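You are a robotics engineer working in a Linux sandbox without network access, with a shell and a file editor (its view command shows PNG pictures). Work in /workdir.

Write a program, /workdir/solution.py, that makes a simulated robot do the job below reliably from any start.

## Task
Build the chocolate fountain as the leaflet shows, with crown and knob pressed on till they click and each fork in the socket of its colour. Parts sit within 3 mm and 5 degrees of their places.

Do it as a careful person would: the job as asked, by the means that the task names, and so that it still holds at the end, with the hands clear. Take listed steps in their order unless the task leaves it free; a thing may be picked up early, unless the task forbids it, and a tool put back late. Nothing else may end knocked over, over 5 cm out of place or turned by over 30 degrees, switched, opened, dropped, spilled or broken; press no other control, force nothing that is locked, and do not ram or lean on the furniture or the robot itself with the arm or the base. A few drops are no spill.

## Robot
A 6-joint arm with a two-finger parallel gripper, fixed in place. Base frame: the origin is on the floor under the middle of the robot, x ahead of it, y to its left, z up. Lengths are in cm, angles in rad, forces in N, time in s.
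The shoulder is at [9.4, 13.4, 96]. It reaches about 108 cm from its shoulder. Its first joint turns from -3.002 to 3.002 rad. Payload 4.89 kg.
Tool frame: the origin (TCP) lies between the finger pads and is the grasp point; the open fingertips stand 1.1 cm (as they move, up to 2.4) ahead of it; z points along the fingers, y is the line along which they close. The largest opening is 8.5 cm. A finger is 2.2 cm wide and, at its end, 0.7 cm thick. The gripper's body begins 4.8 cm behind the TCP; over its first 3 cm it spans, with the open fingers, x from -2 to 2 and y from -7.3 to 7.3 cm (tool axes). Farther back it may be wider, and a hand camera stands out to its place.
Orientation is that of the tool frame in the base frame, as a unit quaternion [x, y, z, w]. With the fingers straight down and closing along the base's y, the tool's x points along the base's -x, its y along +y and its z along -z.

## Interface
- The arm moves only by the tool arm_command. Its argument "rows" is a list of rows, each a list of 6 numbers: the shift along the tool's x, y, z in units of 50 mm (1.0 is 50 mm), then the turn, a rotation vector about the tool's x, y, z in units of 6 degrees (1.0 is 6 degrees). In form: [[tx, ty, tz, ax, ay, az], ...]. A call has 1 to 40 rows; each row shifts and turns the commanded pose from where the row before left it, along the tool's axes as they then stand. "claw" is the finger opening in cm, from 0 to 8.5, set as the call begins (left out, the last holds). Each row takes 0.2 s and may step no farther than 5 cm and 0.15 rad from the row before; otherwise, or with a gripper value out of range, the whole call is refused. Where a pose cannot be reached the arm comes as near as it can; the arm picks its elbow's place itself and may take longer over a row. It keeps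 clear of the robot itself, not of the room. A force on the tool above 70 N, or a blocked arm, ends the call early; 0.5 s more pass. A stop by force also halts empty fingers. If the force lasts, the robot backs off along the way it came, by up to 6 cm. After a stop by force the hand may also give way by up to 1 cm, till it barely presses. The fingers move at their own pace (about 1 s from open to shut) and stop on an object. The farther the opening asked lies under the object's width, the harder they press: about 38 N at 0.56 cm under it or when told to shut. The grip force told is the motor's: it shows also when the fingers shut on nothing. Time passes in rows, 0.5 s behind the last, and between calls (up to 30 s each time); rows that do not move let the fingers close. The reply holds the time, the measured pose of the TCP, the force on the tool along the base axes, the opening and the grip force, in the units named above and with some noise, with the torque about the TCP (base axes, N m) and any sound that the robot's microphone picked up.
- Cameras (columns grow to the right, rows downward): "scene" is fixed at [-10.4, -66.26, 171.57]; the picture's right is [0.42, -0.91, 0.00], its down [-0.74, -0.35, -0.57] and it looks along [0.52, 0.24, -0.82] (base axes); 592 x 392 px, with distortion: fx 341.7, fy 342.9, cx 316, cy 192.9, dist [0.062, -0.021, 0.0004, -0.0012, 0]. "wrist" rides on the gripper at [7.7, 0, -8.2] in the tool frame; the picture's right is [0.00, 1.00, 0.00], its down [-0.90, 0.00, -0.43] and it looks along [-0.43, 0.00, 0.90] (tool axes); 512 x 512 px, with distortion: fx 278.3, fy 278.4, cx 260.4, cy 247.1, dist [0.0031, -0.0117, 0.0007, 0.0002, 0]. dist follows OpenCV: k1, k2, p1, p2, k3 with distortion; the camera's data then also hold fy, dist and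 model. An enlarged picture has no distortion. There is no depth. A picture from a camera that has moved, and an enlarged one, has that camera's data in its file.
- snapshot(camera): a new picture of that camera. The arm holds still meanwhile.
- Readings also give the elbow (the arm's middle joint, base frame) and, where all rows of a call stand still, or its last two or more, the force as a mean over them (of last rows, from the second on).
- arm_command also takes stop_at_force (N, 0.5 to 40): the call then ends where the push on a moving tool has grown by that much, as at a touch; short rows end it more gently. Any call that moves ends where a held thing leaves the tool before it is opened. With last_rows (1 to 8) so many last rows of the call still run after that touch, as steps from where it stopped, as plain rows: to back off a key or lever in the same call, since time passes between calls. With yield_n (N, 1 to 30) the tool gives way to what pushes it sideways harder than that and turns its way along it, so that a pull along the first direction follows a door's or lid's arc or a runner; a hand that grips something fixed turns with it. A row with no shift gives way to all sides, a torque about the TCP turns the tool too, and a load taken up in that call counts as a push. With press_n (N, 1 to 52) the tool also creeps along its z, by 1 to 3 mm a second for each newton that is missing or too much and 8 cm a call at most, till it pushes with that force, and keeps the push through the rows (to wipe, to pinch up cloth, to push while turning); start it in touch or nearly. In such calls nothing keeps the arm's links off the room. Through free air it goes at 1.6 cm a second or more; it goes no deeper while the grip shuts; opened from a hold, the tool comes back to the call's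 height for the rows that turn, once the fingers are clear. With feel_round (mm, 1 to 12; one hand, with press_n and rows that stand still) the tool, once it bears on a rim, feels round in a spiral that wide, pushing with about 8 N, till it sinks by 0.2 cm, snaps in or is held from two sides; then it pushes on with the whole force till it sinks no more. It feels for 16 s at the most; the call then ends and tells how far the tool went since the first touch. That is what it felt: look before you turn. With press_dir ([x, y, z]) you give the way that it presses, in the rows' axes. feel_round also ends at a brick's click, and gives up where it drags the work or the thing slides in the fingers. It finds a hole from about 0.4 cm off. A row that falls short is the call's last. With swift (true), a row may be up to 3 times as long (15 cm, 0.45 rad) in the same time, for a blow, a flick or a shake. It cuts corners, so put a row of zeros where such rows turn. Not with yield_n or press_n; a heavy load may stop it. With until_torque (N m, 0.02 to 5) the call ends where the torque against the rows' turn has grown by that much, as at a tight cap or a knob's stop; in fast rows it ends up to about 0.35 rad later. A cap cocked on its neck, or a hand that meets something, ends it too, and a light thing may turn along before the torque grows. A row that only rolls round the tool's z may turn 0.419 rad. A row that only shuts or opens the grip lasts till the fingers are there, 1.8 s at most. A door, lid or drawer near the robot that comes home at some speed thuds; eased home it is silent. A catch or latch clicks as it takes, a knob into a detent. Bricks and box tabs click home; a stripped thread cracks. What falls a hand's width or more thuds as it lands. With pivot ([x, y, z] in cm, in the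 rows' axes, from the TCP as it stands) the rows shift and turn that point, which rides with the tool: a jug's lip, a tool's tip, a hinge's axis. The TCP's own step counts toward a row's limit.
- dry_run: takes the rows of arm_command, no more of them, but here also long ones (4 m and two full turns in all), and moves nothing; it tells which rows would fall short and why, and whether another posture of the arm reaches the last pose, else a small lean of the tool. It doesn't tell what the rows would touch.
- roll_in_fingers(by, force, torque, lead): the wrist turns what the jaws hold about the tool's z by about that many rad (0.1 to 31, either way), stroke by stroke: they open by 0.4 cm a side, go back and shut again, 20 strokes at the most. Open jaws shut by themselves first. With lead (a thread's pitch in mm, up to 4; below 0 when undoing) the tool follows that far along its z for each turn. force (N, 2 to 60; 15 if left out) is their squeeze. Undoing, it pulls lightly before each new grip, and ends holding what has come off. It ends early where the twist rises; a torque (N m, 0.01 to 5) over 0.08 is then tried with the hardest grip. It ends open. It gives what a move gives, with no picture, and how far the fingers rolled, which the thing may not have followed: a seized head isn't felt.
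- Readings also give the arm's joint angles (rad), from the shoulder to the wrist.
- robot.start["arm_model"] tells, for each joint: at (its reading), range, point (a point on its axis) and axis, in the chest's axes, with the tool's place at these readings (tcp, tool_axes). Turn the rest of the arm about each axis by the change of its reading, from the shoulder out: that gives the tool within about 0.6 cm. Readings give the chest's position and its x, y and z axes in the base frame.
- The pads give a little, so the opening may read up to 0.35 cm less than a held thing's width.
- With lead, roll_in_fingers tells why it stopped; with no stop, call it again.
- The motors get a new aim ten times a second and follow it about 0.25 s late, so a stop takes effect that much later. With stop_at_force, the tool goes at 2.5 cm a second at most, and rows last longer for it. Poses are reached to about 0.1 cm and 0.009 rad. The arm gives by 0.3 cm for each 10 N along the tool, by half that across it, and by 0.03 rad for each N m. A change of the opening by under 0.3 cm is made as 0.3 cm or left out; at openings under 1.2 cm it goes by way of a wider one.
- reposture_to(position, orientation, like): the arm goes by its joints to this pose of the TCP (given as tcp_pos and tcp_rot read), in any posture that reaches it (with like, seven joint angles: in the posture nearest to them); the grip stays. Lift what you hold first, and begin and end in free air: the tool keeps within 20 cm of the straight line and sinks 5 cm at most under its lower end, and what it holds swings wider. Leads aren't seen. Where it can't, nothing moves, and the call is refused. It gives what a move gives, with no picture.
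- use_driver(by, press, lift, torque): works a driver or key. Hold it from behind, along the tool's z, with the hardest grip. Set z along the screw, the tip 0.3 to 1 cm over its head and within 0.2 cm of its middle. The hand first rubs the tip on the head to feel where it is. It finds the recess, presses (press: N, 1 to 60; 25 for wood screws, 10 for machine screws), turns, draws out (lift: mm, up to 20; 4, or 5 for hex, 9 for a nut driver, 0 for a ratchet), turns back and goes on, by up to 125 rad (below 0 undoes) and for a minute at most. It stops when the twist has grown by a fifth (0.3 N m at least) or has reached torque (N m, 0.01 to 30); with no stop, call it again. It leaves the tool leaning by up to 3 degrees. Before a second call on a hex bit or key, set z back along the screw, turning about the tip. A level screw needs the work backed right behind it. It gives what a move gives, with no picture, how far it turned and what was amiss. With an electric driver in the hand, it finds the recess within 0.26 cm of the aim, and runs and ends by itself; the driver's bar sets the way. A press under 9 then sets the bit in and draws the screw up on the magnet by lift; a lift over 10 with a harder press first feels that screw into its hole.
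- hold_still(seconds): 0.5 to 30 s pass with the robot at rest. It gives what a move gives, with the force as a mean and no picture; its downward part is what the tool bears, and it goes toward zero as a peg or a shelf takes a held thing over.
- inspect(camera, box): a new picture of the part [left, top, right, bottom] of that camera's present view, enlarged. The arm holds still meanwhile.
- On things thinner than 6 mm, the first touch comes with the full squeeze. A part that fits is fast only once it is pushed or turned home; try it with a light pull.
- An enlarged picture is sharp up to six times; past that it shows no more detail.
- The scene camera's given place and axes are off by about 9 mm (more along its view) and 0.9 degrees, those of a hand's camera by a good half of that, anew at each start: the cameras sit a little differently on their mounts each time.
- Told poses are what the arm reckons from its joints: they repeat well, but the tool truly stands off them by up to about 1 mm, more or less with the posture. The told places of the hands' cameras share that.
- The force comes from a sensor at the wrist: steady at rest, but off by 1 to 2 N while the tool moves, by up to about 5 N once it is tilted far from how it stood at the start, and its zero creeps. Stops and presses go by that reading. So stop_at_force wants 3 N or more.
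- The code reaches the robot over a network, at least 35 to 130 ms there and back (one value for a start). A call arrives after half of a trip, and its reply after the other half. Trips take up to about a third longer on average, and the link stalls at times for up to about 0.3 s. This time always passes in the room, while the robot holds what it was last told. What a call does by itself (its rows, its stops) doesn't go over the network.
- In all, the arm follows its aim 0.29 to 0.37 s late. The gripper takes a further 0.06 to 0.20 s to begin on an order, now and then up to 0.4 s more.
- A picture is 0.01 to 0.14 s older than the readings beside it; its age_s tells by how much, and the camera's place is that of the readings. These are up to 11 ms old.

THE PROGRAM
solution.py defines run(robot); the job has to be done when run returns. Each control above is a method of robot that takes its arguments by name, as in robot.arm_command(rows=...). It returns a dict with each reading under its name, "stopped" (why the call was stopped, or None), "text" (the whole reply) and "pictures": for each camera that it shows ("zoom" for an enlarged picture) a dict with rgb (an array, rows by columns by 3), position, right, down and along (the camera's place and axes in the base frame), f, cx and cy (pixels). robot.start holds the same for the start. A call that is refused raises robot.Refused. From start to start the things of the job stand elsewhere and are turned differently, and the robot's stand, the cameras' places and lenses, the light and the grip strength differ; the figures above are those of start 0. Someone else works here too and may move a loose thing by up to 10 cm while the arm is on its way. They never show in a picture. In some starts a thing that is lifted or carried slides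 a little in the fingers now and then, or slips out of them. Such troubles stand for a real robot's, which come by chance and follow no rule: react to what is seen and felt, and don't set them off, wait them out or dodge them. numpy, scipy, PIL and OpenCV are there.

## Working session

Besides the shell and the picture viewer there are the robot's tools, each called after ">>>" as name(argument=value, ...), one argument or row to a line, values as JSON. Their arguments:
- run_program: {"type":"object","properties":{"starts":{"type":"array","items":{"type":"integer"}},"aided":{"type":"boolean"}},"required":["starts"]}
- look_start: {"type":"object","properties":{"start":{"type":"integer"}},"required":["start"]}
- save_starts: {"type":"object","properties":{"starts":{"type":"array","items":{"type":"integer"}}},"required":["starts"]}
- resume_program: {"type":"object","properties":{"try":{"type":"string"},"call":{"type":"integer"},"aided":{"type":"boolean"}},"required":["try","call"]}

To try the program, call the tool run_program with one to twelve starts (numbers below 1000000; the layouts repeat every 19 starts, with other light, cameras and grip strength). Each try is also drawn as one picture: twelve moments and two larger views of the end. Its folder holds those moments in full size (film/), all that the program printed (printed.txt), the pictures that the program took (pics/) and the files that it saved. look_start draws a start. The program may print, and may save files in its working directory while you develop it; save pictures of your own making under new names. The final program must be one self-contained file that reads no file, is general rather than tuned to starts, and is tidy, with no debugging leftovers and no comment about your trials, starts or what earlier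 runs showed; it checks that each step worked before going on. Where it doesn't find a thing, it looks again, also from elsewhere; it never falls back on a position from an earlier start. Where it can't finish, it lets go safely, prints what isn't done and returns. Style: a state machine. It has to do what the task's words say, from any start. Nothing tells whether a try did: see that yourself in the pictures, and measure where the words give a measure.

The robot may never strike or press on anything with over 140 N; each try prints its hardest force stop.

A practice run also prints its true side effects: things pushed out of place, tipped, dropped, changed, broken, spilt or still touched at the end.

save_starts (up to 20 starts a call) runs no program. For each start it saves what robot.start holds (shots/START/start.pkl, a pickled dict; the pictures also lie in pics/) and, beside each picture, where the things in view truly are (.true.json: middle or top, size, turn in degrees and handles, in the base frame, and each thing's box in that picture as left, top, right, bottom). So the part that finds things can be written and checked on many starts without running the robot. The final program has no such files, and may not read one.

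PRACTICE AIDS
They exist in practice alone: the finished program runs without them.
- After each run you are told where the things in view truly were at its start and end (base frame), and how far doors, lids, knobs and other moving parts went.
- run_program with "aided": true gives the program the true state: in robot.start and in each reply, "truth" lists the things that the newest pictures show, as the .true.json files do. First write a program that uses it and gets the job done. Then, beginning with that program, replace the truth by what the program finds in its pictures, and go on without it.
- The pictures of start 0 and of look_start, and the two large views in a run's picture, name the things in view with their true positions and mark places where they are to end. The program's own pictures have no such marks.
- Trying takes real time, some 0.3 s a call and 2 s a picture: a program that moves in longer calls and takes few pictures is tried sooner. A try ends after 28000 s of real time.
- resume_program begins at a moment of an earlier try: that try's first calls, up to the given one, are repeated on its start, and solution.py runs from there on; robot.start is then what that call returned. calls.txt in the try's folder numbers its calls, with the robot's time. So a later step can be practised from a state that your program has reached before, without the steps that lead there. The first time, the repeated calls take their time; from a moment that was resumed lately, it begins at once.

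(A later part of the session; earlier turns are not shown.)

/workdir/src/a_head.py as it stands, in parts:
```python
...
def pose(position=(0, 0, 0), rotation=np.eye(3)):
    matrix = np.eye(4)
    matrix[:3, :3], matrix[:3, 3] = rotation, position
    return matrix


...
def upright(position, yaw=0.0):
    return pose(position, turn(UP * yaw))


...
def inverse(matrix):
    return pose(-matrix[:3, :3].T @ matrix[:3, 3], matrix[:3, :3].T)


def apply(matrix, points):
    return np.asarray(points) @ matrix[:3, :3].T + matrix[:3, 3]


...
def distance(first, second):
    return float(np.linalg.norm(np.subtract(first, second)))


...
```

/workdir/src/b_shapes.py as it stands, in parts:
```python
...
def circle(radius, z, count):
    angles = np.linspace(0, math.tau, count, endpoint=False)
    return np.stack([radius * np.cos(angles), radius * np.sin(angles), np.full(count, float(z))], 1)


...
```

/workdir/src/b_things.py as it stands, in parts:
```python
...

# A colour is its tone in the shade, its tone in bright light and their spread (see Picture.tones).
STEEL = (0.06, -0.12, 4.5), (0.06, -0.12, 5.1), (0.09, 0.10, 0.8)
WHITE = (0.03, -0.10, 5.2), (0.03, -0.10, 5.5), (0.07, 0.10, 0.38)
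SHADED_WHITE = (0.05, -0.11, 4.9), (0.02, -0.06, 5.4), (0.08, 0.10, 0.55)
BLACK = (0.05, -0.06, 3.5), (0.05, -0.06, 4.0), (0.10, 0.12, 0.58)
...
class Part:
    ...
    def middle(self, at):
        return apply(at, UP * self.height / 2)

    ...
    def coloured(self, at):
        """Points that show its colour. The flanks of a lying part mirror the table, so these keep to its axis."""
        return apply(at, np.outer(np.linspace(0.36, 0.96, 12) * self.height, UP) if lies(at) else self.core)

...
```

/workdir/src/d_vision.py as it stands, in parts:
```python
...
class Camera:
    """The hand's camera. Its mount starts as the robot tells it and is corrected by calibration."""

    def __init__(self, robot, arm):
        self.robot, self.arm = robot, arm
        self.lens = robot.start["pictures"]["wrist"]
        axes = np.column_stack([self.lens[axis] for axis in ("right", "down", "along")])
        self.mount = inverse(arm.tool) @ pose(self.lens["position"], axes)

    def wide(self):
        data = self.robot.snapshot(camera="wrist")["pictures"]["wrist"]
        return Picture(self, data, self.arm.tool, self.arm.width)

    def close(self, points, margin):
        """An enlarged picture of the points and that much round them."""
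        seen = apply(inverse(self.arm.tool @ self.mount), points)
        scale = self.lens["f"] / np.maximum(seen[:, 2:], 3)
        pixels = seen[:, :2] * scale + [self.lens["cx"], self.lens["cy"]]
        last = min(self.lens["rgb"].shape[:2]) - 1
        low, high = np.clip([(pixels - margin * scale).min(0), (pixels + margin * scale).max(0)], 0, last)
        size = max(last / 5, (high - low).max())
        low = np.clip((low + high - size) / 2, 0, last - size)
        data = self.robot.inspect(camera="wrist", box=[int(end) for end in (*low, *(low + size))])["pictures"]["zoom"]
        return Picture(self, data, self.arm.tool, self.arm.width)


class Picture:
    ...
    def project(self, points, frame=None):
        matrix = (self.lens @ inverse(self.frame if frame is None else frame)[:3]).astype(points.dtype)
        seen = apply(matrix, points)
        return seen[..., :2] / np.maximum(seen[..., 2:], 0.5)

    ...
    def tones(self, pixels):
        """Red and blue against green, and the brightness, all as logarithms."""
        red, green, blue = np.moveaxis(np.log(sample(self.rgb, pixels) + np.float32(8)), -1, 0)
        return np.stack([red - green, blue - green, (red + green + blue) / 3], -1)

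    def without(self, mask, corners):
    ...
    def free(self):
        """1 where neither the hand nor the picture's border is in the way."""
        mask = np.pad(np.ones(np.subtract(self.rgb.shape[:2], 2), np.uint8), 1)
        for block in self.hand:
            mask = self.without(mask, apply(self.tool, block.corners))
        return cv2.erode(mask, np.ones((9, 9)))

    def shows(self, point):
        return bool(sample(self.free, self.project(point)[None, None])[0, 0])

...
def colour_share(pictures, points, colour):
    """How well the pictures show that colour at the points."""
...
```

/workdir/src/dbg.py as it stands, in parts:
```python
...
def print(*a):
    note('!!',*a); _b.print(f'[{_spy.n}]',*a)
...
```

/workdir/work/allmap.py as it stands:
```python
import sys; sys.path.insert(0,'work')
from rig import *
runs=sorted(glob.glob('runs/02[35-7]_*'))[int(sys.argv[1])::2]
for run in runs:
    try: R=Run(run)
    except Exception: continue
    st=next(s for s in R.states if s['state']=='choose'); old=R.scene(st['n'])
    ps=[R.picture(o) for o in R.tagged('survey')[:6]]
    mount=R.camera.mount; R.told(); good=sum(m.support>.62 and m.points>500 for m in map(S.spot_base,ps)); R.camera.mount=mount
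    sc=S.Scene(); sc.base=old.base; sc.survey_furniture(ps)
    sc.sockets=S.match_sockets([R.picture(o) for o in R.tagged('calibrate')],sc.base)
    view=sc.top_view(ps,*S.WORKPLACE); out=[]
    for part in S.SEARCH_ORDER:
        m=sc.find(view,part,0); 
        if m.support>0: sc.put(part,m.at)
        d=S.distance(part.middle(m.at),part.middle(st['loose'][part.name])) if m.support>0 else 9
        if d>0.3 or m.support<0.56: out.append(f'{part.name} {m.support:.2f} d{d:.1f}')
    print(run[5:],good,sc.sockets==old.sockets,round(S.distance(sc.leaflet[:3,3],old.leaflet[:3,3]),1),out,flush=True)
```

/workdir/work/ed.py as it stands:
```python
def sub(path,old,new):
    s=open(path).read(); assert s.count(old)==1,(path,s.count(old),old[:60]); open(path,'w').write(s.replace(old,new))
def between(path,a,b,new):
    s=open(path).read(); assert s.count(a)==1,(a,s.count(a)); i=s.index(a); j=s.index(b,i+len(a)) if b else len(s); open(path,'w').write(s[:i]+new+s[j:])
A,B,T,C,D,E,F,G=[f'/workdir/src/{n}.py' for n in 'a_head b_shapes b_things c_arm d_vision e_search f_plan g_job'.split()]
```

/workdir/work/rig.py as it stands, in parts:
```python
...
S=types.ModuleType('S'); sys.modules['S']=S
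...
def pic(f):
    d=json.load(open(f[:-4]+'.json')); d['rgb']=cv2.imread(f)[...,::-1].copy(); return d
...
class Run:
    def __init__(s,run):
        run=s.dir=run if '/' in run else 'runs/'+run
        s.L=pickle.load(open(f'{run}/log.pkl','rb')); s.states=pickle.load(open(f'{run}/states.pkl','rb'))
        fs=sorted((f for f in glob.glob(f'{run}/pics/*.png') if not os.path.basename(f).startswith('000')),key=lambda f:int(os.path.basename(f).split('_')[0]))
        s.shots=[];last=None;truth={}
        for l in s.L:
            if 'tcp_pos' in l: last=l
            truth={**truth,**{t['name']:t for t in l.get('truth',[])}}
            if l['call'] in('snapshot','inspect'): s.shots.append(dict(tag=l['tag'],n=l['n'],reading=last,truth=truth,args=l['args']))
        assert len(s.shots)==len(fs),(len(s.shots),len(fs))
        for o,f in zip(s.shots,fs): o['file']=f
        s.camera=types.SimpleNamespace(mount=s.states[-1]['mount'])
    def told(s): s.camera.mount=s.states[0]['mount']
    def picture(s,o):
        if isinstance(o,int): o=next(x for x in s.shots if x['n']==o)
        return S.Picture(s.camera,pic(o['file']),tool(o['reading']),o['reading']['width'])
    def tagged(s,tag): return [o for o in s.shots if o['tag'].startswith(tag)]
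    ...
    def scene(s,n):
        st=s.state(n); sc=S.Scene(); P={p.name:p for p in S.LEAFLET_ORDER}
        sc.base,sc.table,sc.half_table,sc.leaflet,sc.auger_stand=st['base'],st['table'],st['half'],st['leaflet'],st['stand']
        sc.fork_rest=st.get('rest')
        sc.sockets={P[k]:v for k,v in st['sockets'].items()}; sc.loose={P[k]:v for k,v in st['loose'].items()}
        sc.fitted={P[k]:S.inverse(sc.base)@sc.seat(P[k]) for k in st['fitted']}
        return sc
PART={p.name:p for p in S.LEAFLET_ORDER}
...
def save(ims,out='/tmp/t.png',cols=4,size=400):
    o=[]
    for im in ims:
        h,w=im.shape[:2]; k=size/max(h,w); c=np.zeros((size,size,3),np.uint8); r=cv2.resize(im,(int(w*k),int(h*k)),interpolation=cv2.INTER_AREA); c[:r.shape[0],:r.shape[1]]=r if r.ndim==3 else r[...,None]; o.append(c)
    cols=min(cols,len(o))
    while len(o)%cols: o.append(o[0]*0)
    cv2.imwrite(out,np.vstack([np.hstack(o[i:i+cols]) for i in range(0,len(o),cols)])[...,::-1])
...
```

>>> run_program(
  starts=[112,113,114,115,116,117,118,119,120,121,122,123],
)

```text
start 112: the program ran to its end; ended at 655 s after 383 calls; force stops 0; side effects: none; picture: runs/028_start112/film.png
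truly, at the start (base frame, cm): fountain base middle [54.8, -51.1, 77.5], turned 11.0 degrees; fountain basin middle [79.8, -34.4, 75.7], turned -134.0 degrees; auger middle [29.8, -62.5, 81.0], turned -146.0 degrees; fountain column middle [24.4, -68.4, 81.1], turned -105.0 degrees; large tier middle [40.9, -76.7, 75.2], turned 106.0 degrees; medium tier middle [93.9, -14.9, 75.2], turned -37.0 degrees; small tier middle [79.0, -7.9, 75.2], turned 114.0 degrees; green dipping fork middle [67.4, -13.4, 76.0], turned -135.0 degrees; red dipping fork middle [64.6, -16.3, 76.0], turned -135.0 degrees; blue dipping fork middle [61.8, -19.1, 76.0], turned -135.0 degrees; yellow dipping fork middle [58.9, -22.1, 76.0], turned -135.0 degrees; fountain crown middle [103.4, -34.9, 75.1], turned 172.0 degrees; speed knob middle [83.9, -0.9, 74.9], turned -127.0 degrees; auger stand middle [29.8, -62.5, 75.2], turned -146.0 degrees
truly, at the end (base frame, cm): fountain base middle [54.8, -51.1, 77.5], turned 11.0 degrees; fountain basin middle [54.3, -48.4, 80.2], turned -152.0 degrees; auger middle [54.3, -48.5, 85.6], turned 6.0 degrees; fountain column middle [54.3, -48.5, 85.9], turned -111.0 degrees; large tier middle [54.3, -48.5, 83.8], turned 122.0 degrees; medium tier middle [54.3, -48.4, 87.0], turned -84.0 degrees; small tier middle [54.3, -48.5, 90.0], turned 75.0 degrees; green dipping fork middle [61.3, -57.2, 81.7], turned 148.0 degrees; red dipping fork middle [46.9, -56.5, 81.7], turned 127.0 degrees; blue dipping fork middle [64.2, -53.0, 81.7], turned -53.0 degrees; yellow dipping fork middle [51.2, -59.3, 81.7], turned 146.0 degrees; fountain crown middle [54.3, -48.5, 93.3], turned 144.0 degrees; speed knob middle [56.4, -58.7, 76.9], turned -165.0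 degrees
[171] medium tier, grasp: it is not where it was seen
[383] The fountain is built.

start 113: the program ran to its end; ended at 563 s after 345 calls; force stops 0; side effects: none; picture: runs/028_start113/film.png
truly, at the start (base frame, cm): fountain base middle [47.5, -48.1, 77.5], turned -140.0 degrees; fountain basin middle [68.8, -36.0, 75.7], turned -125.0 degrees; auger middle [22.2, -44.0, 81.0], turned -131.0 degrees; fountain column middle [11.4, -72.7, 81.1], turned 71.0 degrees; large tier middle [35.9, -66.6, 75.2], turned -110.0 degrees; medium tier middle [75.4, -9.2, 75.2], turned -115.0 degrees; small tier middle [92.4, -17.3, 75.2], turned -70.0 degrees; green dipping fork middle [63.4, -12.5, 76.0], turned -137.0 degrees; red dipping fork middle [60.5, -15.2, 76.0], turned -137.0 degrees; blue dipping fork middle [57.6, -17.9, 76.0], turned -137.0 degrees; yellow dipping fork middle [54.6, -20.8, 76.0], turned -137.0 degrees; fountain crown middle [65.2, -3.8, 75.1], turned -112.0 degrees; speed knob middle [46.4, -27.3, 74.9], turned -166.0 degrees; auger stand middle [22.2, -44.0, 75.2], turned -131.0 degrees; fork rest middle [59.1, -16.8, 74.9], turned -137.0 degrees
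truly, at the end (base frame, cm): fountain base middle [47.5, -48.1, 77.5], turned -140.0 degrees; fountain basin middle [49.3, -50.1, 80.2], turned -144.0 degrees; auger middle [49.2, -50.2, 85.6], turned -148.0 degrees; fountain column middle [49.3, -50.3, 85.9], turned 103.0 degrees; large tier middle [49.2, -50.3, 83.8], turned -91.0 degrees; medium tier middle [49.3, -50.3, 87.0], turned -154.0 degrees; small tier middle [49.3, -50.3, 90.0], turned -111.0 degrees; green dipping fork middle [38.8, -45.9, 81.7], turned 76.0 degrees; red dipping fork middle [51.8, -39.7, 81.7], turned -35.0 degrees; blue dipping fork middle [38.4, -51.0, 81.7], turned 126.0 degrees; yellow dipping fork middle [46.8, -39.2, 81.7], turned -38.0 degrees; fountain crown middle [49.3, -50.3, 93.3], turned 168.0 degrees; speed knob middle [42.5, -42.2, 76.9], turned 144.0 degrees
[345] The fountain is built.

start 114: the program ran to its end; ended at 561 s after 346 calls; force stops 0; side effects: none; picture: runs/028_start114/film.png
truly, at the start (base frame, cm): fountain base middle [48.3, -46.9, 77.5], turned 46.0 degrees; fountain basin middle [71.4, -37.4, 75.7], turned -136.0 degrees; auger middle [32.6, -62.2, 81.0], turned -110.0 degrees; fountain column middle [25.1, -51.2, 81.1], turned -26.0 degrees; large tier middle [25.1, -76.8, 75.2], turned 97.0 degrees; medium tier middle [80.1, -24.2, 75.2], turned 143.0 degrees; small tier middle [90.4, -17.3, 75.2], turned -31.0 degrees; green dipping fork middle [60.3, -12.3, 76.0], turned -114.0 degrees; red dipping fork middle [58.6, -16.0, 76.0], turned -114.0 degrees; blue dipping fork middle [57.0, -19.6, 76.0], turned -114.0 degrees; yellow dipping fork middle [55.3, -23.4, 76.0], turned -114.0 degrees; fountain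 crown middle [75.5, -13.3, 75.1], turned -142.0 degrees; speed knob middle [34.3, -32.7, 74.9], turned -149.0 degrees; auger stand middle [32.6, -62.2, 75.2], turned -110.0 degrees
truly, at the end (base frame, cm): fountain base middle [48.3, -46.9, 77.5], turned 46.0 degrees; fountain basin middle [46.4, -45.0, 80.2], turned -180.0 degrees; auger middle [46.4, -45.0, 85.6], turned 38.0 degrees; fountain column middle [46.4, -45.1, 85.9], turned 45.0 degrees; large tier middle [46.4, -45.1, 83.8], turned 122.0 degrees; medium tier middle [46.4, -45.1, 87.0], turned 109.0 degrees; small tier middle [46.5, -45.1, 90.0], turned -75.0 degrees; green dipping fork middle [57.2, -48.3, 81.7], turned 180.0 degrees; red dipping fork middle [44.8, -55.9, 81.7], turned 152.0 degrees; blue dipping fork middle [57.1, -43.1, 81.7], turned -88.0 degrees; yellow dipping fork middle [50.0, -55.8, 81.7], turned 151.0 degrees; fountain crown middle [46.4, -45.1, 93.3], turned 174.0 degrees; speed knob middle [53.9, -52.4, 76.9], turned -174.0 degrees
[346] The fountain is built.

start 115: the program ran to its end; ended at 714 s after 457 calls; force stops 0; side effects: none; picture: runs/028_start115/film.png
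truly, at the start (base frame, cm): fountain base middle [50.0, -42.8, 77.5], turned 135.0 degrees; fountain basin middle [70.3, -30.1, 75.7], turned -146.0 degrees; auger middle [35.4, -52.6, 81.0], turned -118.0 degrees; fountain column middle [33.3, -37.4, 81.1], turned 40.0 degrees; large tier middle [40.9, -71.8, 75.2], turned 33.0 degrees; medium tier middle [89.8, -26.2, 75.2], turned 46.0 degrees; small tier middle [62.9, -7.7, 75.2], turned -120.0 degrees; green dipping fork middle [50.5, -14.7, 76.0], turned -136.0 degrees; red dipping fork middle [47.6, -17.5, 76.0], turned -136.0 degrees; blue dipping fork middle [44.7, -20.3, 76.0], turned -136.0 degrees; yellow dipping fork middle [41.8, -23.2, 76.0], turned -136.0 degrees; fountain crown middle [78.7, 0.3, 75.1], turned -165.0 degrees; speed knob middle [69.3, 3.3, 74.9], turned -68.0 degrees; fork rest middle [46.3, -19.1, 74.9], turned -136.0 degrees; auger stand middle [35.4, -52.6, 75.2], turned -118.0 degrees
truly, at the end (base frame, cm): fountain base middle [50.0, -42.8, 77.5], turned 135.0 degrees; fountain basin middle [48.1, -44.7, 80.2], turned -162.0 degrees; auger middle [48.1, -44.8, 85.6], turned 128.0 degrees; fountain column middle [48.1, -44.8, 85.9], turned 18.0 degrees; large tier middle [48.2, -44.8, 83.8], turned 46.0 degrees; medium tier middle [48.2, -44.8, 87.0], turned 29.0 degrees; small tier middle [48.1, -44.8, 90.0], turned -151.0 degrees; green dipping fork middle [51.5, -34.0, 81.7], turned -59.0 degrees; red dipping fork middle [58.8, -46.4, 81.7], turned -57.0 degrees; blue dipping fork middle [46.5, -34.0, 81.7], turned -49.0 degrees; yellow dipping fork middle [58.9, -41.4, 81.7], turned -63.0 degrees; fountain crown middle [48.1, -44.8, 93.3], turned 153.0 degrees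; speed knob middle [55.6, -37.4, 76.9], turned -118.0 degrees; auger stand middle [35.4, -52.6, 75.2], turned -118.0 degrees
[39] knob, grasp: it is not where it was seen
[208] medium tier, carry: it slipped out of the fingers
[246] medium tier, carry: it slipped out of the fingers
[457] The fountain is built.

start 116: the program ran to its end; ended at 611 s after 360 calls; force stops 0; side effects: none; picture: runs/028_start116/film.png
truly, at the start (base frame, cm): fountain base middle [54.2, -41.9, 77.5], turned -30.0 degrees; fountain basin middle [72.3, -28.2, 75.7], turned -133.0 degrees; auger middle [32.7, -46.2, 81.0], turned -114.0 degrees; fountain column middle [24.5, -57.3, 81.1], turned 165.0 degrees; large tier middle [43.1, -62.3, 75.2], turned -139.0 degrees; medium tier middle [88.0, -20.3, 75.2], turned -155.0 degrees; small tier middle [96.8, -3.2, 75.2], turned 112.0 degrees; green dipping fork middle [68.9, -9.7, 76.0], turned -133.0 degrees; red dipping fork middle [66.2, -12.6, 76.0], turned -133.0 degrees; blue dipping fork middle [63.5, -15.5, 76.0], turned -133.0 degrees; yellow dipping fork middle [60.6, -18.6, 76.0], turned -133.0 degrees; fountain crown middle [93.4, 8.4, 75.1], turned 50.0 degrees; speed knob middle [45.7, -21.6, 74.9], turned 70.0 degrees; fork rest middle [64.9, -14.3, 74.9], turned -133.0 degrees
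truly, at the end (base frame, cm): fountain base middle [54.2, -41.9, 77.5], turned -30.0 degrees; fountain basin middle [55.5, -39.5, 80.2], turned -144.0 degrees; auger middle [55.5, -39.6, 85.6], turned -34.0 degrees; fountain column middle [55.5, -39.6, 85.9], turned -150.0 degrees; large tier middle [55.5, -39.6, 83.8], turned -120.0 degrees; medium tier middle [55.6, -39.6, 87.0], turned 175.0 degrees; small tier middle [55.5, -39.6, 90.0], turned 59.0 degrees; green dipping fork middle [55.1, -50.8, 81.7], turned 165.0 degrees; red dipping fork middle [44.7, -40.7, 81.7], turned 98.0 degrees; blue dipping fork middle [60.0, -49.3, 81.7], turned 166.0 degrees; yellow dipping fork middle [46.0, -45.7, 81.7], turned 155.0 degrees; fountain crown middle [55.5, -39.6, 93.3], turned 0.0 degrees; speed knob middle [50.3, -48.7, 76.9], turned 52.0 degrees; auger stand middle [32.7, -46.2, 75.2], turned -114.0 degrees
[209] small tier, fit: the fingers are empty
[360] The fountain is built.

start 117: the program ran to its end; ended at 572 s after 346 calls; force stops 0; side effects: none; picture: runs/028_start117/film.png
truly, at the start (base frame, cm): fountain base middle [41.3, -55.8, 77.5], turned -135.0 degrees; fountain basin middle [69.1, -46.5, 75.7], turned -113.0 degrees; auger middle [27.8, -66.3, 81.0], turned -99.0 degrees; fountain column middle [23.1, -76.0, 81.1], turned -39.0 degrees; large tier middle [50.0, -84.5, 75.2], turned 167.0 degrees; medium tier middle [83.0, -33.5, 75.2], turned -90.0 degrees; small tier middle [97.9, -24.2, 75.2], turned 2.0 degrees; green dipping fork middle [58.3, -26.5, 76.0], turned -156.0 degrees; red dipping fork middle [54.6, -28.1, 76.0], turned -156.0 degrees; blue dipping fork middle [51.0, -29.8, 76.0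], turned -156.0 degrees; yellow dipping fork middle [47.2, -31.5, 76.0], turned -156.0 degrees; fountain crown middle [67.9, -10.5, 75.1], turned 4.0 degrees; speed knob middle [80.4, -7.8, 74.9], turned 146.0 degrees; auger stand middle [27.8, -66.3, 75.2], turned -99.0 degrees
truly, at the end (base frame, cm): fountain base middle [41.4, -55.8, 77.5], turned -135.0 degrees; fountain basin middle [43.4, -57.7, 80.2], turned -137.0 degrees; auger middle [43.3, -57.7, 85.6], turned -139.0 degrees; fountain column middle [43.3, -57.7, 85.9], turned -5.0 degrees; large tier middle [43.3, -57.7, 83.8], turned 175.0 degrees; medium tier middle [43.4, -57.8, 87.0], turned -125.0 degrees; small tier middle [43.3, -57.8, 90.0], turned -42.0 degrees; green dipping fork middle [32.5, -54.2, 81.7], turned 43.0 degrees; red dipping fork middle [45.0, -46.9, 81.7], turned -39.0 degrees; blue dipping fork middle [32.5, -59.5, 81.7], turned 142.0 degrees; yellow dipping fork middle [39.9, -46.9, 81.7], turned -21.0 degrees; fountain crown middle [43.3, -57.7, 93.3], turned -41.0 degrees; speed knob middle [35.8, -50.3, 76.9], turned 72.0 degrees; fork rest middle [52.7, -29.2, 74.9], turned -156.0 degrees
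[346] The fountain is built.

start 118: the program ran to its end; ended at 616 s after 380 calls; force stops 0; side effects: none; picture: runs/028_start118/film.png
truly, at the start (base frame, cm): fountain base middle [36.4, -58.6, 77.5], turned 138.0 degrees; fountain basin middle [67.2, -45.6, 75.7], turned -133.0 degrees; auger middle [25.4, -71.4, 81.0], turned -108.0 degrees; fountain column middle [13.3, -87.7, 81.1], turned 10.0 degrees; large tier middle [34.4, -86.8, 75.2], turned 76.0 degrees; medium tier middle [85.2, -17.2, 75.2], turned 4.0 degrees; small tier middle [60.5, -20.9, 75.2], turned -81.0 degrees; green dipping fork middle [54.3, -33.8, 76.0], turned -125.0 degrees; red dipping fork middle [52.0, -37.1, 76.0], turned -125.0 degrees; blue dipping fork middle [49.7, -40.4, 76.0], turned -125.0 degrees; yellow dipping fork middle [47.3, -43.7, 76.0], turned -125.0 degrees; fountain crown middle [78.8, -38.7, 75.1], turned 50.0 degrees; fork rest middle [50.9, -38.9, 74.9], turned -125.0 degrees
truly, at the end (base frame, cm): fountain base middle [36.4, -58.6, 77.5], turned 138.0 degrees; fountain basin middle [34.6, -60.6, 80.2], turned -146.0 degrees; auger middle [34.5, -60.6, 85.6], turned 133.0 degrees; fountain column middle [34.5, -60.7, 85.9], turned 18.0 degrees; large tier middle [34.6, -60.7, 83.8], turned 78.0 degrees; medium tier middle [34.5, -60.7, 87.0], turned -46.0 degrees; small tier middle [34.5, -60.7, 90.0], turned -124.0 degrees; green dipping fork middle [37.5, -49.8, 81.7], turned -46.0 degrees; red dipping fork middle [45.4, -61.8, 81.7], turned -86.0 degrees; blue dipping fork middle [32.4, -49.9, 81.7], turned -7.0 degrees; yellow dipping fork middle [45.1, -56.8, 81.7], turned -87.0 degrees; fountain crown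 middle [34.5, -60.7, 93.3], turned 17.0 degrees; speed knob middle [41.6, -52.9, 76.9], turned 159.0 degrees; fork rest middle [51.1, -38.6, 74.9], turned -125.0 degrees
[171] medium tier, grasp: it is not where it was seen
[380] The fountain is built.

start 119: the program ran to its end; ended at 713 s after 419 calls; force stops 0; side effects: none; picture: runs/028_start119/film.png
truly, at the start (base frame, cm): fountain base middle [47.4, -39.4, 77.5], turned 122.0 degrees; fountain basin middle [70.8, -30.3, 75.7], turned 42.0 degrees; auger middle [28.8, -54.5, 81.0], turned -154.0 degrees; fountain column middle [18.7, -45.1, 81.1], turned 77.0 degrees; large tier middle [36.8, -66.7, 75.2], turned 5.0 degrees; medium tier middle [93.3, -19.0, 75.2], turned -35.0 degrees; small tier middle [68.3, -0.3, 75.2], turned -38.0 degrees; green dipping fork middle [63.1, -10.5, 76.0], turned -135.0 degrees; red dipping fork middle [60.2, -13.3, 76.0], turned -135.0 degrees; blue dipping fork middle [57.3, -16.1, 76.0], turned -135.0 degrees; yellow dipping fork middle [54.4, -19.0, 76.0], turned -135.0 degrees; fountain crown middle [79.5, -6.9, 75.1], turned -180.0 degrees; speed knob middle [102.0, -11.8, 74.9], turned -155.0 degrees; auger stand middle [28.8, -54.5, 75.2], turned -154.0 degrees
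truly, at the end (base frame, cm): fountain base middle [47.4, -39.4, 77.5], turned 122.0 degrees; fountain basin middle [45.2, -40.8, 80.2], turned 14.0 degrees; auger middle [45.1, -40.8, 85.6], turned 114.0 degrees; fountain column middle [45.2, -40.9, 85.9], turned 121.0 degrees; large tier middle [45.1, -40.9, 83.8], turned 30.0 degrees; medium tier middle [45.2, -41.0, 87.0], turned -73.0 degrees; small tier middle [45.2, -40.9, 90.0], turned -86.0 degrees; green dipping fork middle [50.9, -31.2, 81.7], turned -62.0 degrees; red dipping fork middle [55.2, -45.0, 81.7], turned -162.0 degrees; blue dipping fork middle [45.9, -30.0, 81.7], turned -22.0 degrees; yellow dipping fork middle [56.5, -40.0, 81.7], turned -132.0 degrees; fountain crown middle [45.2, -40.9, 93.3], turned 142.0 degrees; speed knob middle [54.0, -35.3, 76.9], turned -162.0 degrees
[127] column, carry: it slipped out of the fingers
[335] yellow fork, carry: it slipped out of the fingers
[419] The fountain is built.

start 120: the program ran to its end; ended at 612 s after 349 calls; force stops 0; side effects: none; picture: runs/028_start120/film.png
truly, at the start (base frame, cm): fountain base middle [28.6, -53.4, 77.5], turned -48.0 degrees; fountain basin middle [58.2, -43.1, 75.7], turned -132.0 degrees; auger middle [12.7, -63.0, 81.0], turned -151.0 degrees; fountain column middle [44.9, -63.4, 81.1], turned 140.0 degrees; large tier middle [36.5, -78.9, 75.2], turned -29.0 degrees; medium tier middle [64.3, -15.0, 75.2], turned 57.0 degrees; small tier middle [79.6, -5.9, 75.2], turned 9.0 degrees; green dipping fork middle [49.0, -28.5, 76.0], turned -135.0 degrees; red dipping fork middle [46.2, -31.3, 76.0], turned -135.0 degrees; blue dipping fork middle [43.4, -34.2, 76.0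], turned -135.0 degrees; yellow dipping fork middle [40.5, -37.1, 76.0], turned -135.0 degrees; fountain crown middle [66.1, -27.5, 75.1], turned 54.0 degrees; speed knob middle [51.4, -18.2, 74.9], turned 71.0 degrees; auger stand middle [12.7, -63.0, 75.2], turned -151.0 degrees
truly, at the end (base frame, cm): fountain base middle [28.6, -53.4, 77.5], turned -48.0 degrees; fountain basin middle [30.6, -51.5, 80.2], turned -158.0 degrees; auger middle [30.7, -51.5, 85.6], turned -55.0 degrees; fountain column middle [30.7, -51.6, 85.9], turned -48.0 degrees; large tier middle [30.7, -51.6, 83.8], turned -26.0 degrees; medium tier middle [30.7, -51.6, 87.0], turned 11.0 degrees; small tier middle [30.7, -51.7, 90.0], turned -49.0 degrees; green dipping fork middle [26.7, -62.0, 81.7], turned 157.0 degrees; red dipping fork middle [20.0, -49.3, 81.7], turned -22.0 degrees; blue dipping fork middle [31.8, -62.2, 81.7], turned 158.0 degrees; yellow dipping fork middle [19.7, -54.4, 81.7], turned 154.0 degrees; fountain crown middle [30.7, -51.6, 93.3], turned 14.0 degrees; speed knob middle [22.8, -58.6, 76.9], turned 23.0 degrees; fork rest middle [44.8, -33.1, 74.9], turned -134.0 degrees
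[349] The fountain is built.

start 121: the program ran to its end; ended at 1530 s after 632 calls; force stops 0; side effects: none; picture: runs/028_start121/film.png
truly, at the start (base frame, cm): fountain base middle [38.7, -40.1, 77.5], turned -164.0 degrees; fountain basin middle [73.5, -24.1, 75.7], turned 138.0 degrees; auger middle [17.4, -58.1, 81.0], turned -138.0 degrees; fountain column middle [10.6, -67.6, 81.1], turned 24.0 degrees; large tier middle [28.8, -68.2, 75.2], turned 115.0 degrees; medium tier middle [90.2, -15.0, 75.2], turned 159.0 degrees; small tier middle [62.2, 1.2, 75.2], turned 44.0 degrees; green dipping fork middle [60.8, -14.5, 76.0], turned -140.0 degrees; red dipping fork middle [57.8, -17.1, 76.0], turned -140.0 degrees; blue dipping fork middle [54.8, -19.7, 76.0], turned -140.0 degrees; yellow dipping fork middle [51.6, -22.4, 76.0], turned -140.0 degrees; fountain crown middle [75.6, 4.7, 75.1], turned -35.0 degrees; speed knob middle [93.5, -2.9, 74.9], turned -173.0 degrees; fork rest middle [56.4, -18.6, 74.9], turned -140.0 degrees; leaflet middle [60.5, -55.9, 87.3], turned -137.0 degrees
truly, at the end (base frame, cm): fountain base middle [38.7, -40.1, 77.5], turned -164.0 degrees; fountain basin middle [39.4, -42.7, 80.2], turned 97.0 degrees; auger middle [17.4, -58.1, 81.0], turned -138.0 degrees; fountain column middle [10.6, -67.6, 81.1], turned 24.0 degrees; large tier middle [28.8, -68.2, 75.2], turned 115.0 degrees; medium tier middle [90.2, -15.0, 75.2], turned 159.0 degrees; small tier middle [62.2, 1.2, 75.2], turned 44.0 degrees; green dipping fork middle [60.8, -14.5, 76.0], turned -140.0 degrees; red dipping fork middle [57.8, -17.1, 76.0], turned -140.0 degrees; blue dipping fork middle [54.8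, -19.7, 76.0], turned -140.0 degrees; yellow dipping fork middle [51.6, -22.4, 76.0], turned -140.0 degrees; fountain crown middle [75.6, 4.7, 75.1], turned -35.0 degrees; speed knob middle [36.6, -32.6, 76.9], turned 173.0 degrees; leaflet middle [60.5, -55.9, 87.3], turned -137.0 degrees
[123] auger, examine: it is not where it was seen
[176] auger, examine: it is not where it was seen
[210] auger, examine: it is not where it was seen
[262] auger, examine: it is not where it was seen
[296] auger, examine: it is not where it was seen
[349] auger, examine: it is not where it was seen
[383] auger, examine: it is not where it was seen
[435] auger, examine: it is not where it was seen
[468] auger, examine: it is not where it was seen
[539] auger, examine: it is not where it was seen
[573] auger, examine: it is not where it was seen
[626] auger, examine: it is not where it was seen
[632] Not done: auger, column, large tier, medium tier, small tier, crown, blue fork, green fork, yellow fork, red fork.

start 122: the program ran to its end; ended at 653 s after 385 calls; force stops 0; side effects: none; picture: runs/028_start122/film.png
truly, at the start (base frame, cm): fountain base middle [39.1, -47.6, 77.5], turned -135.0 degrees; fountain basin middle [61.7, -40.6, 75.7], turned 44.0 degrees; auger middle [21.0, -54.5, 81.0], turned -154.0 degrees; fountain column middle [49.0, -58.8, 81.1], turned 128.0 degrees; large tier middle [30.7, -70.8, 75.2], turned -61.0 degrees; medium tier middle [80.9, -29.6, 75.2], turned 153.0 degrees; small tier middle [80.5, -12.1, 75.2], turned 153.0 degrees; green dipping fork middle [53.3, -17.4, 76.0], turned -135.0 degrees; red dipping fork middle [50.5, -20.2, 76.0], turned -135.0 degrees; blue dipping fork middle [47.7, -23.1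, 76.0], turned -135.0 degrees; yellow dipping fork middle [44.8, -26.0, 76.0], turned -135.0 degrees; fountain crown middle [64.9, 0.4, 75.1], turned 41.0 degrees; speed knob middle [30.3, -31.5, 74.9], turned 37.0 degrees; auger stand middle [21.0, -54.5, 75.2], turned -154.0 degrees
truly, at the end (base frame, cm): fountain base middle [39.1, -47.6, 77.5], turned -135.0 degrees; fountain basin middle [41.1, -49.4, 80.2], turned 19.0 degrees; auger middle [41.0, -49.5, 85.6], turned -139.0 degrees; fountain column middle [40.9, -49.5, 85.9], turned 104.0 degrees; large tier middle [41.0, -49.5, 83.8], turned -45.0 degrees; medium tier middle [41.0, -49.5, 87.0], turned 115.0 degrees; small tier middle [41.0, -49.5, 90.0], turned 110.0 degrees; green dipping fork middle [30.3, -46.2, 81.7], turned 81.0 degrees; red dipping fork middle [42.7, -38.7, 81.7], turned -58.0 degrees; blue dipping fork middle [30.3, -51.2, 81.7], turned 153.0 degrees; yellow dipping fork middle [37.7, -38.8, 81.7], turned -60.0 degrees; fountain crown middle [40.9, -49.5, 93.3], turned -8.0 degrees; speed knob middle [33.6, -42.1, 76.9], turned 11.0 degrees; fork rest middle [49.1, -21.9, 74.9], turned -135.0 degrees
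[221] crown, carry: it slipped out of the fingers
[385] The fountain is built.

start 123: the program ran to its end; ended at 678 s after 426 calls; force stops 0; side effects: none; picture: runs/028_start123/film.png
truly, at the start (base frame, cm): fountain base middle [43.4, -51.1, 77.5], turned -138.0 degrees; fountain basin middle [70.0, -35.8, 75.7], turned -140.0 degrees; auger middle [25.8, -64.7, 81.0], turned -133.0 degrees; fountain column middle [17.4, -75.7, 81.1], turned -134.0 degrees; large tier middle [38.1, -75.3, 75.2], turned -138.0 degrees; medium tier middle [92.1, -30.3, 75.2], turned -56.0 degrees; small tier middle [84.3, -19.0, 75.2], turned 15.0 degrees; green dipping fork middle [57.6, -18.4, 76.0], turned -108.0 degrees; red dipping fork middle [56.4, -22.2, 76.0], turned -108.0 degrees; blue dipping fork middle [55.2, -26.0, 76.0], turned -108.0 degrees; yellow dipping fork middle [53.9, -29.9, 76.0], turned -108.0 degrees; fountain crown middle [76.0, -3.5, 75.1], turned -179.0 degrees; speed knob middle [73.1, -12.7, 74.9], turned -168.0 degrees; auger stand middle [25.8, -64.7, 75.2], turned -133.0 degrees
truly, at the end (base frame, cm): fountain base middle [43.4, -51.1, 77.5], turned -138.0 degrees; fountain basin middle [45.3, -53.1, 80.2], turned -168.0 degrees; auger middle [45.3, -53.2, 85.6], turned -150.0 degrees; fountain column middle [45.3, -53.2, 85.9], turned -138.0 degrees; large tier middle [45.3, -53.2, 83.8], turned -128.0 degrees; medium tier middle [45.3, -53.2, 87.0], turned -97.0 degrees; small tier middle [45.3, -53.2, 90.0], turned -34.0 degrees; green dipping fork middle [34.5, -49.1, 81.7], turned 59.0 degrees; red dipping fork middle [47.5, -42.4, 81.7], turned -30.0 degrees; blue dipping fork middle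 [34.3, -54.4, 81.7], turned 135.0 degrees; yellow dipping fork middle [42.4, -42.1, 81.7], turned 5.0 degrees; fountain crown middle [45.3, -53.2, 93.3], turned 108.0 degrees; speed knob middle [38.2, -45.4, 76.9], turned 115.0 degrees; fork rest middle [56.0, -24.2, 74.9], turned -108.0 degrees
[199] small tier, carry: it slipped out of the fingers
[262] crown, carry: it slipped out of the fingers
[426] The fountain is built.
```

```bash
cd /workdir; grep -n "auger\|SURVEY\|MAP\|  base\|table" runs/028_start121/log.txt | cut -c1-110 | head -42; cat > work/t1.py <<'E'
import sys; sys.path.insert(0,'work')
from rig import *
R=Run('028_start121'); part=S.AUGER; sc=R.scene(32)
ps=[R.picture(o) for o in R.tagged('survey')[:6]]
at=S.upright((17.4,-58.1,74.6)); ims=[]
for p in ps:
    if p.shows(part.middle(at)):
        px=p.project(part.coloured(at)); print(round(S.distance(p.eye,part.middle(at))),np.round(p.tones(px[None])[0].astype(float),2).tolist(),S.colour_share([p],part.coloured(at),part.colour))
        u,v=px.mean(0).astype(int); ims.append(p.rgb[max(v-70,0):v+70,max(u-70,0):u+70])
save(ims,size=400)
E
python3 work/t1.py
```

```text
1:[0 0s] SURVEY  cpu 0
3:[19 22s]    base 0.8 916
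4:[19 22s]    base 0.72 957
5:[19 22s]    base 0.78 925
6:[19 22s]    base 0.26 847
7:[19 22s]    base 0.29 917
8:[19 22s]    base 0.36 879
9:[19 22s]    table [53.01, -42.88] [34.90999984741211, 65.23999786376953] [60.28, -55.89, 87.29] base [39.59,
10:[31 42s]    base 0.87 919
11:[31 42s]    base 0.87 913
12:[31 42s]    base 0.86 908
13:[31 42s]    base 0.84 916
14:[31 42s]    table [52.74, -43.44] [34.79999923706055, 65.22000122070312] [59.99, -56.17, 87.29] base [39.45
15:[31 42s] MAP  cpu 9
26:[31 42s]    search auger 0.45 271 [11.59, -64.85, 81.0] 0.0 
27:[31 42s]    search fallen auger 0.44 407 [-7.7, -49.69, 75.24] 99.1 
28:[31 42s]    search fallen auger 0.31 1123 [35.19, -31.95, 76.72] 86.8 
29:[31 42s]    search fallen auger 0.24 828 [33.48, -45.61, 79.28] 77.6 
38:[31 42s] SURVEY KNOB cpu 71
39:[50 96s] MAP KNOB cpu 71
50:[50 96s]    search auger 0.34 253 [44.77, 1.44, 81.0] 0.0 
51:[50 96s]    search fallen auger 0.46 407 [-8.36, -49.37, 76.2] 88.0 
52:[50 96s]    search fallen auger 0.29 1140 [35.37, -31.66, 75.76] 88.9 
53:[50 96s]    search fallen auger 0.3 796 [33.16, -43.97, 80.29] 79.1 
109:[123 232s]    examined auger 0.2 1444 [-8.38, -49.6, 76.21] 86.4 
110:[123 232s] !! auger, examine: it is not where it was seen
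112:[125 245s] SURVEY AUGER cpu 162
113:[145 274s] MAP AUGER cpu 162
123:[145 274s]    search auger 0.24 272 [0.27, -42.37, 81.0] 0.0 
124:[145 274s]    search fallen auger 0.38 413 [-11.64, -52.93, 76.02] 97.4 
125:[145 274s]    search fallen auger 0.24 900 [35.01, -32.3, 76.91] 92.9 
126:[145 274s]    search fallen auger 0.26 965 [33.71, -43.29, 79.45] 100.3 
134:[145 274s] SURVEY AUGER cpu 220
135:[164 325s] MAP AUGER cpu 220
145:[164 325s]    search auger 0.35 260 [44.78, 1.49, 81.0] 0.0 
146:[164 325s]    search fallen auger 0.43 414 [-9.62, -49.88, 74.44] 87.0 
147:[164 325s]    search fallen auger 0.31 926 [30.59, -34.74, 77.5] 96.3 
148:[164 325s]    search fallen auger 0.25 490 [33.48, -42.78, 78.71] 87.5 
163:[176 373s]    examined auger 0.15 856 [-9.84, -50.51, 81.0] 0.0 
164:[176 373s] !! auger, examine: it is not where it was seen
166:[178 385s] SURVEY AUGER cpu 304
167:[198 413s] MAP AUGER cpu 304
54 [[-0.16, 0.04, 5.22], [-0.15, 0.03, 5.21], [-0.16, 0.04, 5.31], [-0.15, 0.03, 5.49]] 0.056426724418997765
45 [[-0.16, 0.03, 5.38], [-0.16, 0.04, 5.46], [-0.14, 0.01, 5.52], [-0.15, 0.02, 5.51]] 0.07256695721298456
```

View /tmp/t.png

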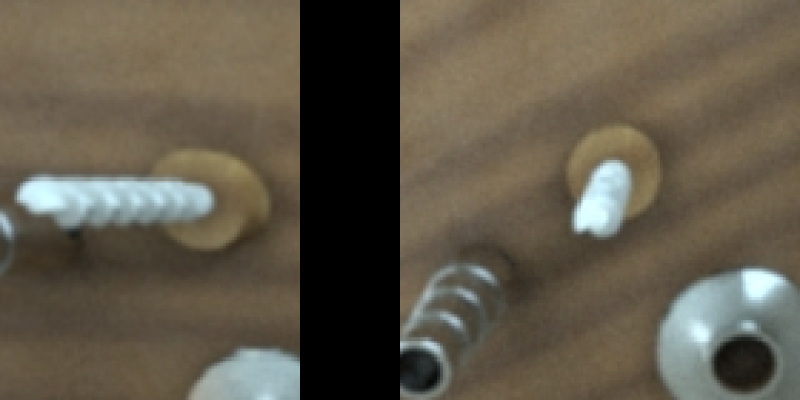

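```bash
cd /workdir && cat > work/t2.py <<'E'
import sys; sys.path.insert(0,'work')
from rig import *
rows=[]
for run in sorted(glob.glob('runs/02[35-8]_*')+glob.glob('runs/01[6-9]_*')):
    try: R=Run(run); st=next(s for s in R.states if s['state']=='choose')
    except Exception as e: continue
    loose=dict(st['loose'])
    if 'start121' in run: loose['auger']=S.upright((17.4,-58.1,74.6))
    ps=[R.picture(o) for o in R.tagged('survey')[:6]]
    def med(pts,ps=ps):
        t=[p.tones(p.project(pts)[None])[0] for p in ps if p.shows(pts.mean(0))]
        return np.median(np.vstack(t),0) if t else np.full(3,np.nan)
    hand=np.median(np.vstack([p.tones(np.dstack(np.nonzero((p.free==0)[30:-30,30:-30])[::-1])[:,::7]+30.)[0] for p in ps]),0)
    r=[hand,med(S.apply(st['base'],S.circle(6.4,4.3,24))),med(S.apply(st['base'],S.circle(4,4.45,24))),med(S.apply(st['leaflet'],[(0,y,z) for y in range(-18,19,3) for z in (-15,-14,-12)]))]
    r+=[med(PART[n].coloured(loose[n])) if n in loose else np.full(3,np.nan) for n in('auger','basin','large tier','knob','crown','column')]
    rows.append(r)
    if 'start121' in run: print(np.round(r,2).tolist())
a=np.array(rows); names='hand rim disc leaflet auger basin tier knob crown column'.split()
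np.set_printoptions(precision=3,suppress=True,linewidth=150)
for i,n in enumerate(names):
    print(n.ljust(8),np.nanmean(a[:,i],0),np.nanstd(a[:,i],0),'| vs hand',np.nanstd((a[:,i]-a[:,0])[:,:2],0),'rim',np.nanstd((a[:,i]-a[:,1])[:,:2],0),np.nanmean((a[:,i]-a[:,1])[:,:2],0))
print(len(a),np.sort(a[:,1,0])[[0,1,2,-3,-2,-1]],np.sort(a[:,1,1])[[0,1,2,-3,-2,-1]])
E
python3 work/t2.py
```

```text
[[-0.10999999940395355, 0.0, 4.199999809265137], [-0.10000000149011612, -0.07000000029802322, 5.230000019073486], [-0.12999999523162842, 0.03999999910593033, 3.9100000858306885], [-0.10999999940395355, -0.009999999776482582, 5.050000190734863], [-0.15000000596046448, 0.029999999329447746, 5.420000076293945], [-0.07000000029802322, -0.05999999865889549, 4.659999847412109], [-0.10000000149011612, -0.03999999910593033, 4.869999885559082], [-0.09000000357627869, -0.029999999329447746, 3.549999952316284], [0.1599999964237213, -0.8399999737739563, 4.059999942779541], [-0.07000000029802322, -0.03999999910593033, 4.800000190734863]]
hand     [ 0.043 -0.084  4.208] [0.036 0.035 0.184] | vs hand [0. 0.] rim [0.022 0.036] [0.    0.053]
rim      [ 0.043 -0.137  5.35 ] [0.037 0.045 0.144] | vs hand [0.022 0.036] rim [0. 0.] [0. 0.]
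disc     [ 0.037 -0.046  4.113] [0.038 0.038 0.231] | vs hand [0.014 0.022] rim [0.019 0.031] [-0.005  0.091]
leaflet  [ 0.039 -0.089  5.03 ] [0.035 0.033 0.114] | vs hand [0.01  0.013] rim [0.018 0.031] [-0.004  0.048]
auger    [ 0.006 -0.042  5.391] [0.032 0.028 0.123] | vs hand [0.015 0.023] rim [0.022 0.034] [-0.036  0.096]
basin    [ 0.059 -0.117  4.785] [0.037 0.041 0.118] | vs hand [0.019 0.026] rim [0.023 0.033] [0.016 0.02 ]
tier     [ 0.054 -0.11   4.857] [0.036 0.036 0.136] | vs hand [0.013 0.015] rim [0.019 0.034] [0.011 0.027]
knob     [ 0.05  -0.058  4.024] [0.039 0.036 0.364] | vs hand [0.026 0.031] rim [0.033 0.042] [0.007 0.079]
crown    [ 0.282 -0.885  4.214] [0.038 0.072 0.158] | vs hand [0.022 0.066] rim [0.025 0.061] [ 0.24  -0.748]
column   [ 0.045 -0.071  5.142] [0.036 0.042 0.228] | vs hand [0.026 0.037] rim [0.029 0.048] [0.002 0.066]
67 [-0.104 -0.015 -0.004  0.118  0.128  0.134] [-0.217 -0.216 -0.214 -0.027 -0.004 -0.004]
```

```bash
cd /workdir && python3 - <<'E'
import sys; sys.path.insert(0,'work')
from ed import *
sub(D,'''    """The hand's camera. Its mount starts as the robot tells it and is corrected by calibration."""

''','''    """The hand's camera. Its mount starts as the robot tells it and is corrected by calibration. Its colour
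    cast is read off the grey hand."""

''')
sub(D,'''        self.mount = inverse(arm.tool) @ pose(self.lens["position"], axes)
''','''        self.mount, self.cast = inverse(arm.tool) @ pose(self.lens["position"], axes), np.zeros(3, np.float32)
        first = Picture(self, self.lens, arm.tool, arm.width)
        hand = np.argwhere(first.free[::4, ::4] == 0)[None, :, ::-1] * 4
        self.cast[:2] = np.median(first.tones(hand)[0, :, :2], 0) - HAND_GREY
''')
sub(D,"        return np.stack([red - green, blue - green, (red + green + blue) / 3], -1)\n","        return np.stack([red - green, blue - green, (red + green + blue) / 3], -1) - self.camera.cast\n")
sub(T,"STEEL = (0.06","HAND_GREY = (0.04, -0.08)\nSTEEL = (0.06")
sub('work/rig.py',"        s.camera=types.SimpleNamespace(mount=s.states[-1]['mount'])\n","""        d=pic(f'{run}/pics/000_wrist.png')
        s.camera=S.Camera(types.SimpleNamespace(start={'pictures':{'wrist':d}}),types.SimpleNamespace(tool=s.states[0]['aim'],width=8.5))
        s.camera.mount=s.states[-1]['mount']
""")
sub(T,'''# A colour is its tone in the shade, its tone in bright light and their spread (see Picture.tones).
HAND_GREY = (0.04, -0.08)
''','''# A colour is its tone in the shade, its tone in bright light and their spread (see Picture.tones).
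''')
sub(D,'''    cast is read off the grey hand."""

''','''    cast is read off the grey hand."""

    HAND_GREY = (0.04, -0.08)

''')
sub(D,"- HAND_GREY","- self.HAND_GREY")
E
python3 work/t2.py | cut -c1-110 | tail -11
```

```text
hand     [ 0.033 -0.075  4.208] [0.016 0.021 0.184] | vs hand [0. 0.] rim [0.022 0.036] [0.    0.053]
rim      [ 0.033 -0.128  5.35 ] [0.026 0.037 0.144] | vs hand [0.022 0.036] rim [0. 0.] [0. 0.]
disc     [ 0.027 -0.037  4.113] [0.02  0.028 0.231] | vs hand [0.014 0.022] rim [0.019 0.031] [-0.005  0.091]
leaflet  [ 0.029 -0.08   5.03 ] [0.017 0.021 0.114] | vs hand [0.01  0.013] rim [0.018 0.031] [-0.004  0.048]
auger    [-0.004 -0.033  5.391] [0.021 0.028 0.123] | vs hand [0.015 0.023] rim [0.022 0.034] [-0.036  0.096]
basin    [ 0.049 -0.108  4.785] [0.021 0.029 0.118] | vs hand [0.019 0.026] rim [0.023 0.033] [0.016 0.02 ]
tier     [ 0.044 -0.101  4.857] [0.018 0.024 0.136] | vs hand [0.013 0.015] rim [0.019 0.034] [0.011 0.027]
knob     [ 0.04  -0.049  4.024] [0.029 0.034 0.364] | vs hand [0.026 0.031] rim [0.033 0.042] [0.007 0.079]
crown    [ 0.272 -0.876  4.214] [0.023 0.064 0.158] | vs hand [0.022 0.066] rim [0.025 0.061] [ 0.24  -0.748]
column   [ 0.035 -0.062  5.142] [0.031 0.043 0.228] | vs hand [0.026 0.037] rim [0.029 0.048] [0.002 0.066]
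67 [-0.04  -0.026 -0.015  0.072  0.072  0.073] [-0.187 -0.183 -0.18  -0.051 -0.043  0.036]
```

```bash
cd /workdir && python3 - <<'E'
import sys; sys.path.insert(0,'work')
from ed import *
sub(D,"HAND_GREY = (0.04, -0.08)","HAND_GREY = (0.05, -0.09)")
sub(T,"SHADED_WHITE = (0.05, -0.11, 4.9), (0.02, -0.06, 5.4), (0.08, 0.10, 0.55)","SHADED_WHITE = (0.06, -0.12, 4.9), (0.0, -0.04, 5.4), (0.08, 0.10, 0.55)")
sub('work/allmap.py',"runs/02[35-7]_*","runs/02[6-8]_*")
sub('work/allmap.py',"    ps=[R.picture(o) for o in R.tagged('survey')[:6]]\n","    ps=[R.picture(o) for o in R.tagged('survey')[:6]]\n    st['loose'].setdefault('auger',S.upright((17.4,-58.1,74.6)))\n")
E
(python3 work/allmap.py 0 > /tmp/m0 2>&1 & python3 work/allmap.py 1 > /tmp/m1 2>&1; wait); cat /tmp/m0 /tmp/m1 | awk '{printf "%s; ",$0}'; echo; sed -n '/ALIGN SMALL/,/CHOOSE/p' runs/028_start116/log.txt | cut -c1-140
```

```text
026_start72 3 True 0.0 []; 026_start82 2 True 0.0 []; 026_start84 2 True 0.0 ['auger 0.52 d0.0']; 026_start86 3 True 0.9 []; 026_start88 3 True 0.0 []; 027_start100 3 True 0.1 []; 027_start102 3 True 0.0 []; 027_start106 3 True 0.0 []; 027_start108 2 True 0.6 ['auger 0.55 d0.0']; 028_start112 3 True 0.0 []; 028_start114 3 True 0.2 ['auger 0.55 d0.0']; 028_start116 3 True 0.0 []; 028_start118 2 True 0.0 []; 028_start120 2 True 0.0 []; 028_start122 2 True 0.0 []; 026_start81 3 True 0.0 []; 026_start83 3 True 0.4 []; 026_start85 2 True 0.0 []; 026_start87 3 True 0.0 []; 026_start90 3 True 0.4 []; 027_start101 2 True 0.4 []; 027_start103 2 True 1.1 []; 027_start105 3 True 0.0 []; 027_start107 3 True 0.0 []; 027_start109 3 True 0.0 []; 027_start111 3 True 0.4 ['green fork 0.56 d0.0']; 028_start113 3 True 0.0 []; 028_start115 3 True 0.0 []; 028_start117 2 True 0.0 []; 028_start119 3 True 0.2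 []; 028_start121 3 True 0.4 ['column 0.69 d0.4']; 028_start123 2 True 0.0 []; 
[202 339s] ALIGN SMALL TIER cpu 36
[204 339s]    held small tier 0.86 195 [55.61, -39.25, 96.23] 0.9 
[204 339s]      moved [0.05, 0.07, -0.02]
[207 342s] FIT SMALL TIER cpu 36
[208 344s]     stop stopped in row 9: the force on the tool changed by as much a [55.52, -39.49, 95.37] [-0.4, 2.1, 7.5] 0.48 
[209 350s]     stop stopped in row 3: it sank and bears again, or is held from t [55.54, -39.56, 94.47] [-0.2, 0.1, 0.5] 0.0 
[209 350s] !! small tier, fit: the fingers are empty
[209 350s] RECOVER SMALL TIER cpu 36
[212 355s] SEARCH SMALL TIER cpu 36
[222 368s]    search small tier 0.26 527 [46.51, -46.32, 75.25] 0.0 
[222 368s]    search fallen small tier 0.21 478 [65.41, -48.07, 76.26] 18.6 
[222 368s]    search fallen small tier 0.16 227 [60.92, -50.48, 75.47] 167.9 
[222 368s]    search fallen small tier 0.29 500 [45.56, -41.62, 76.91] 13.5 
[222 368s]    search fallen small tier 0.23 367 [46.24, -45.66, 76.79] 164.1 
[222 368s]    search fallen small tier 0.18 184 [56.54, -35.0, 80.89] 16.5 
[222 368s]    search fallen small tier 0.21 179 [54.99, -34.4, 79.25] 165.0 
[222 368s]    seated small tier 0.7 508 [55.6, -39.45, 89.96] 0.9 
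[222 368s]      off [0.06, -0.01, -0.04]
[222 368s]    stuck small tier 0.7 502 [55.59, -39.45, 89.96] 1.2 
[222 368s] CHOOSE SMALL TIER cpu 43
```

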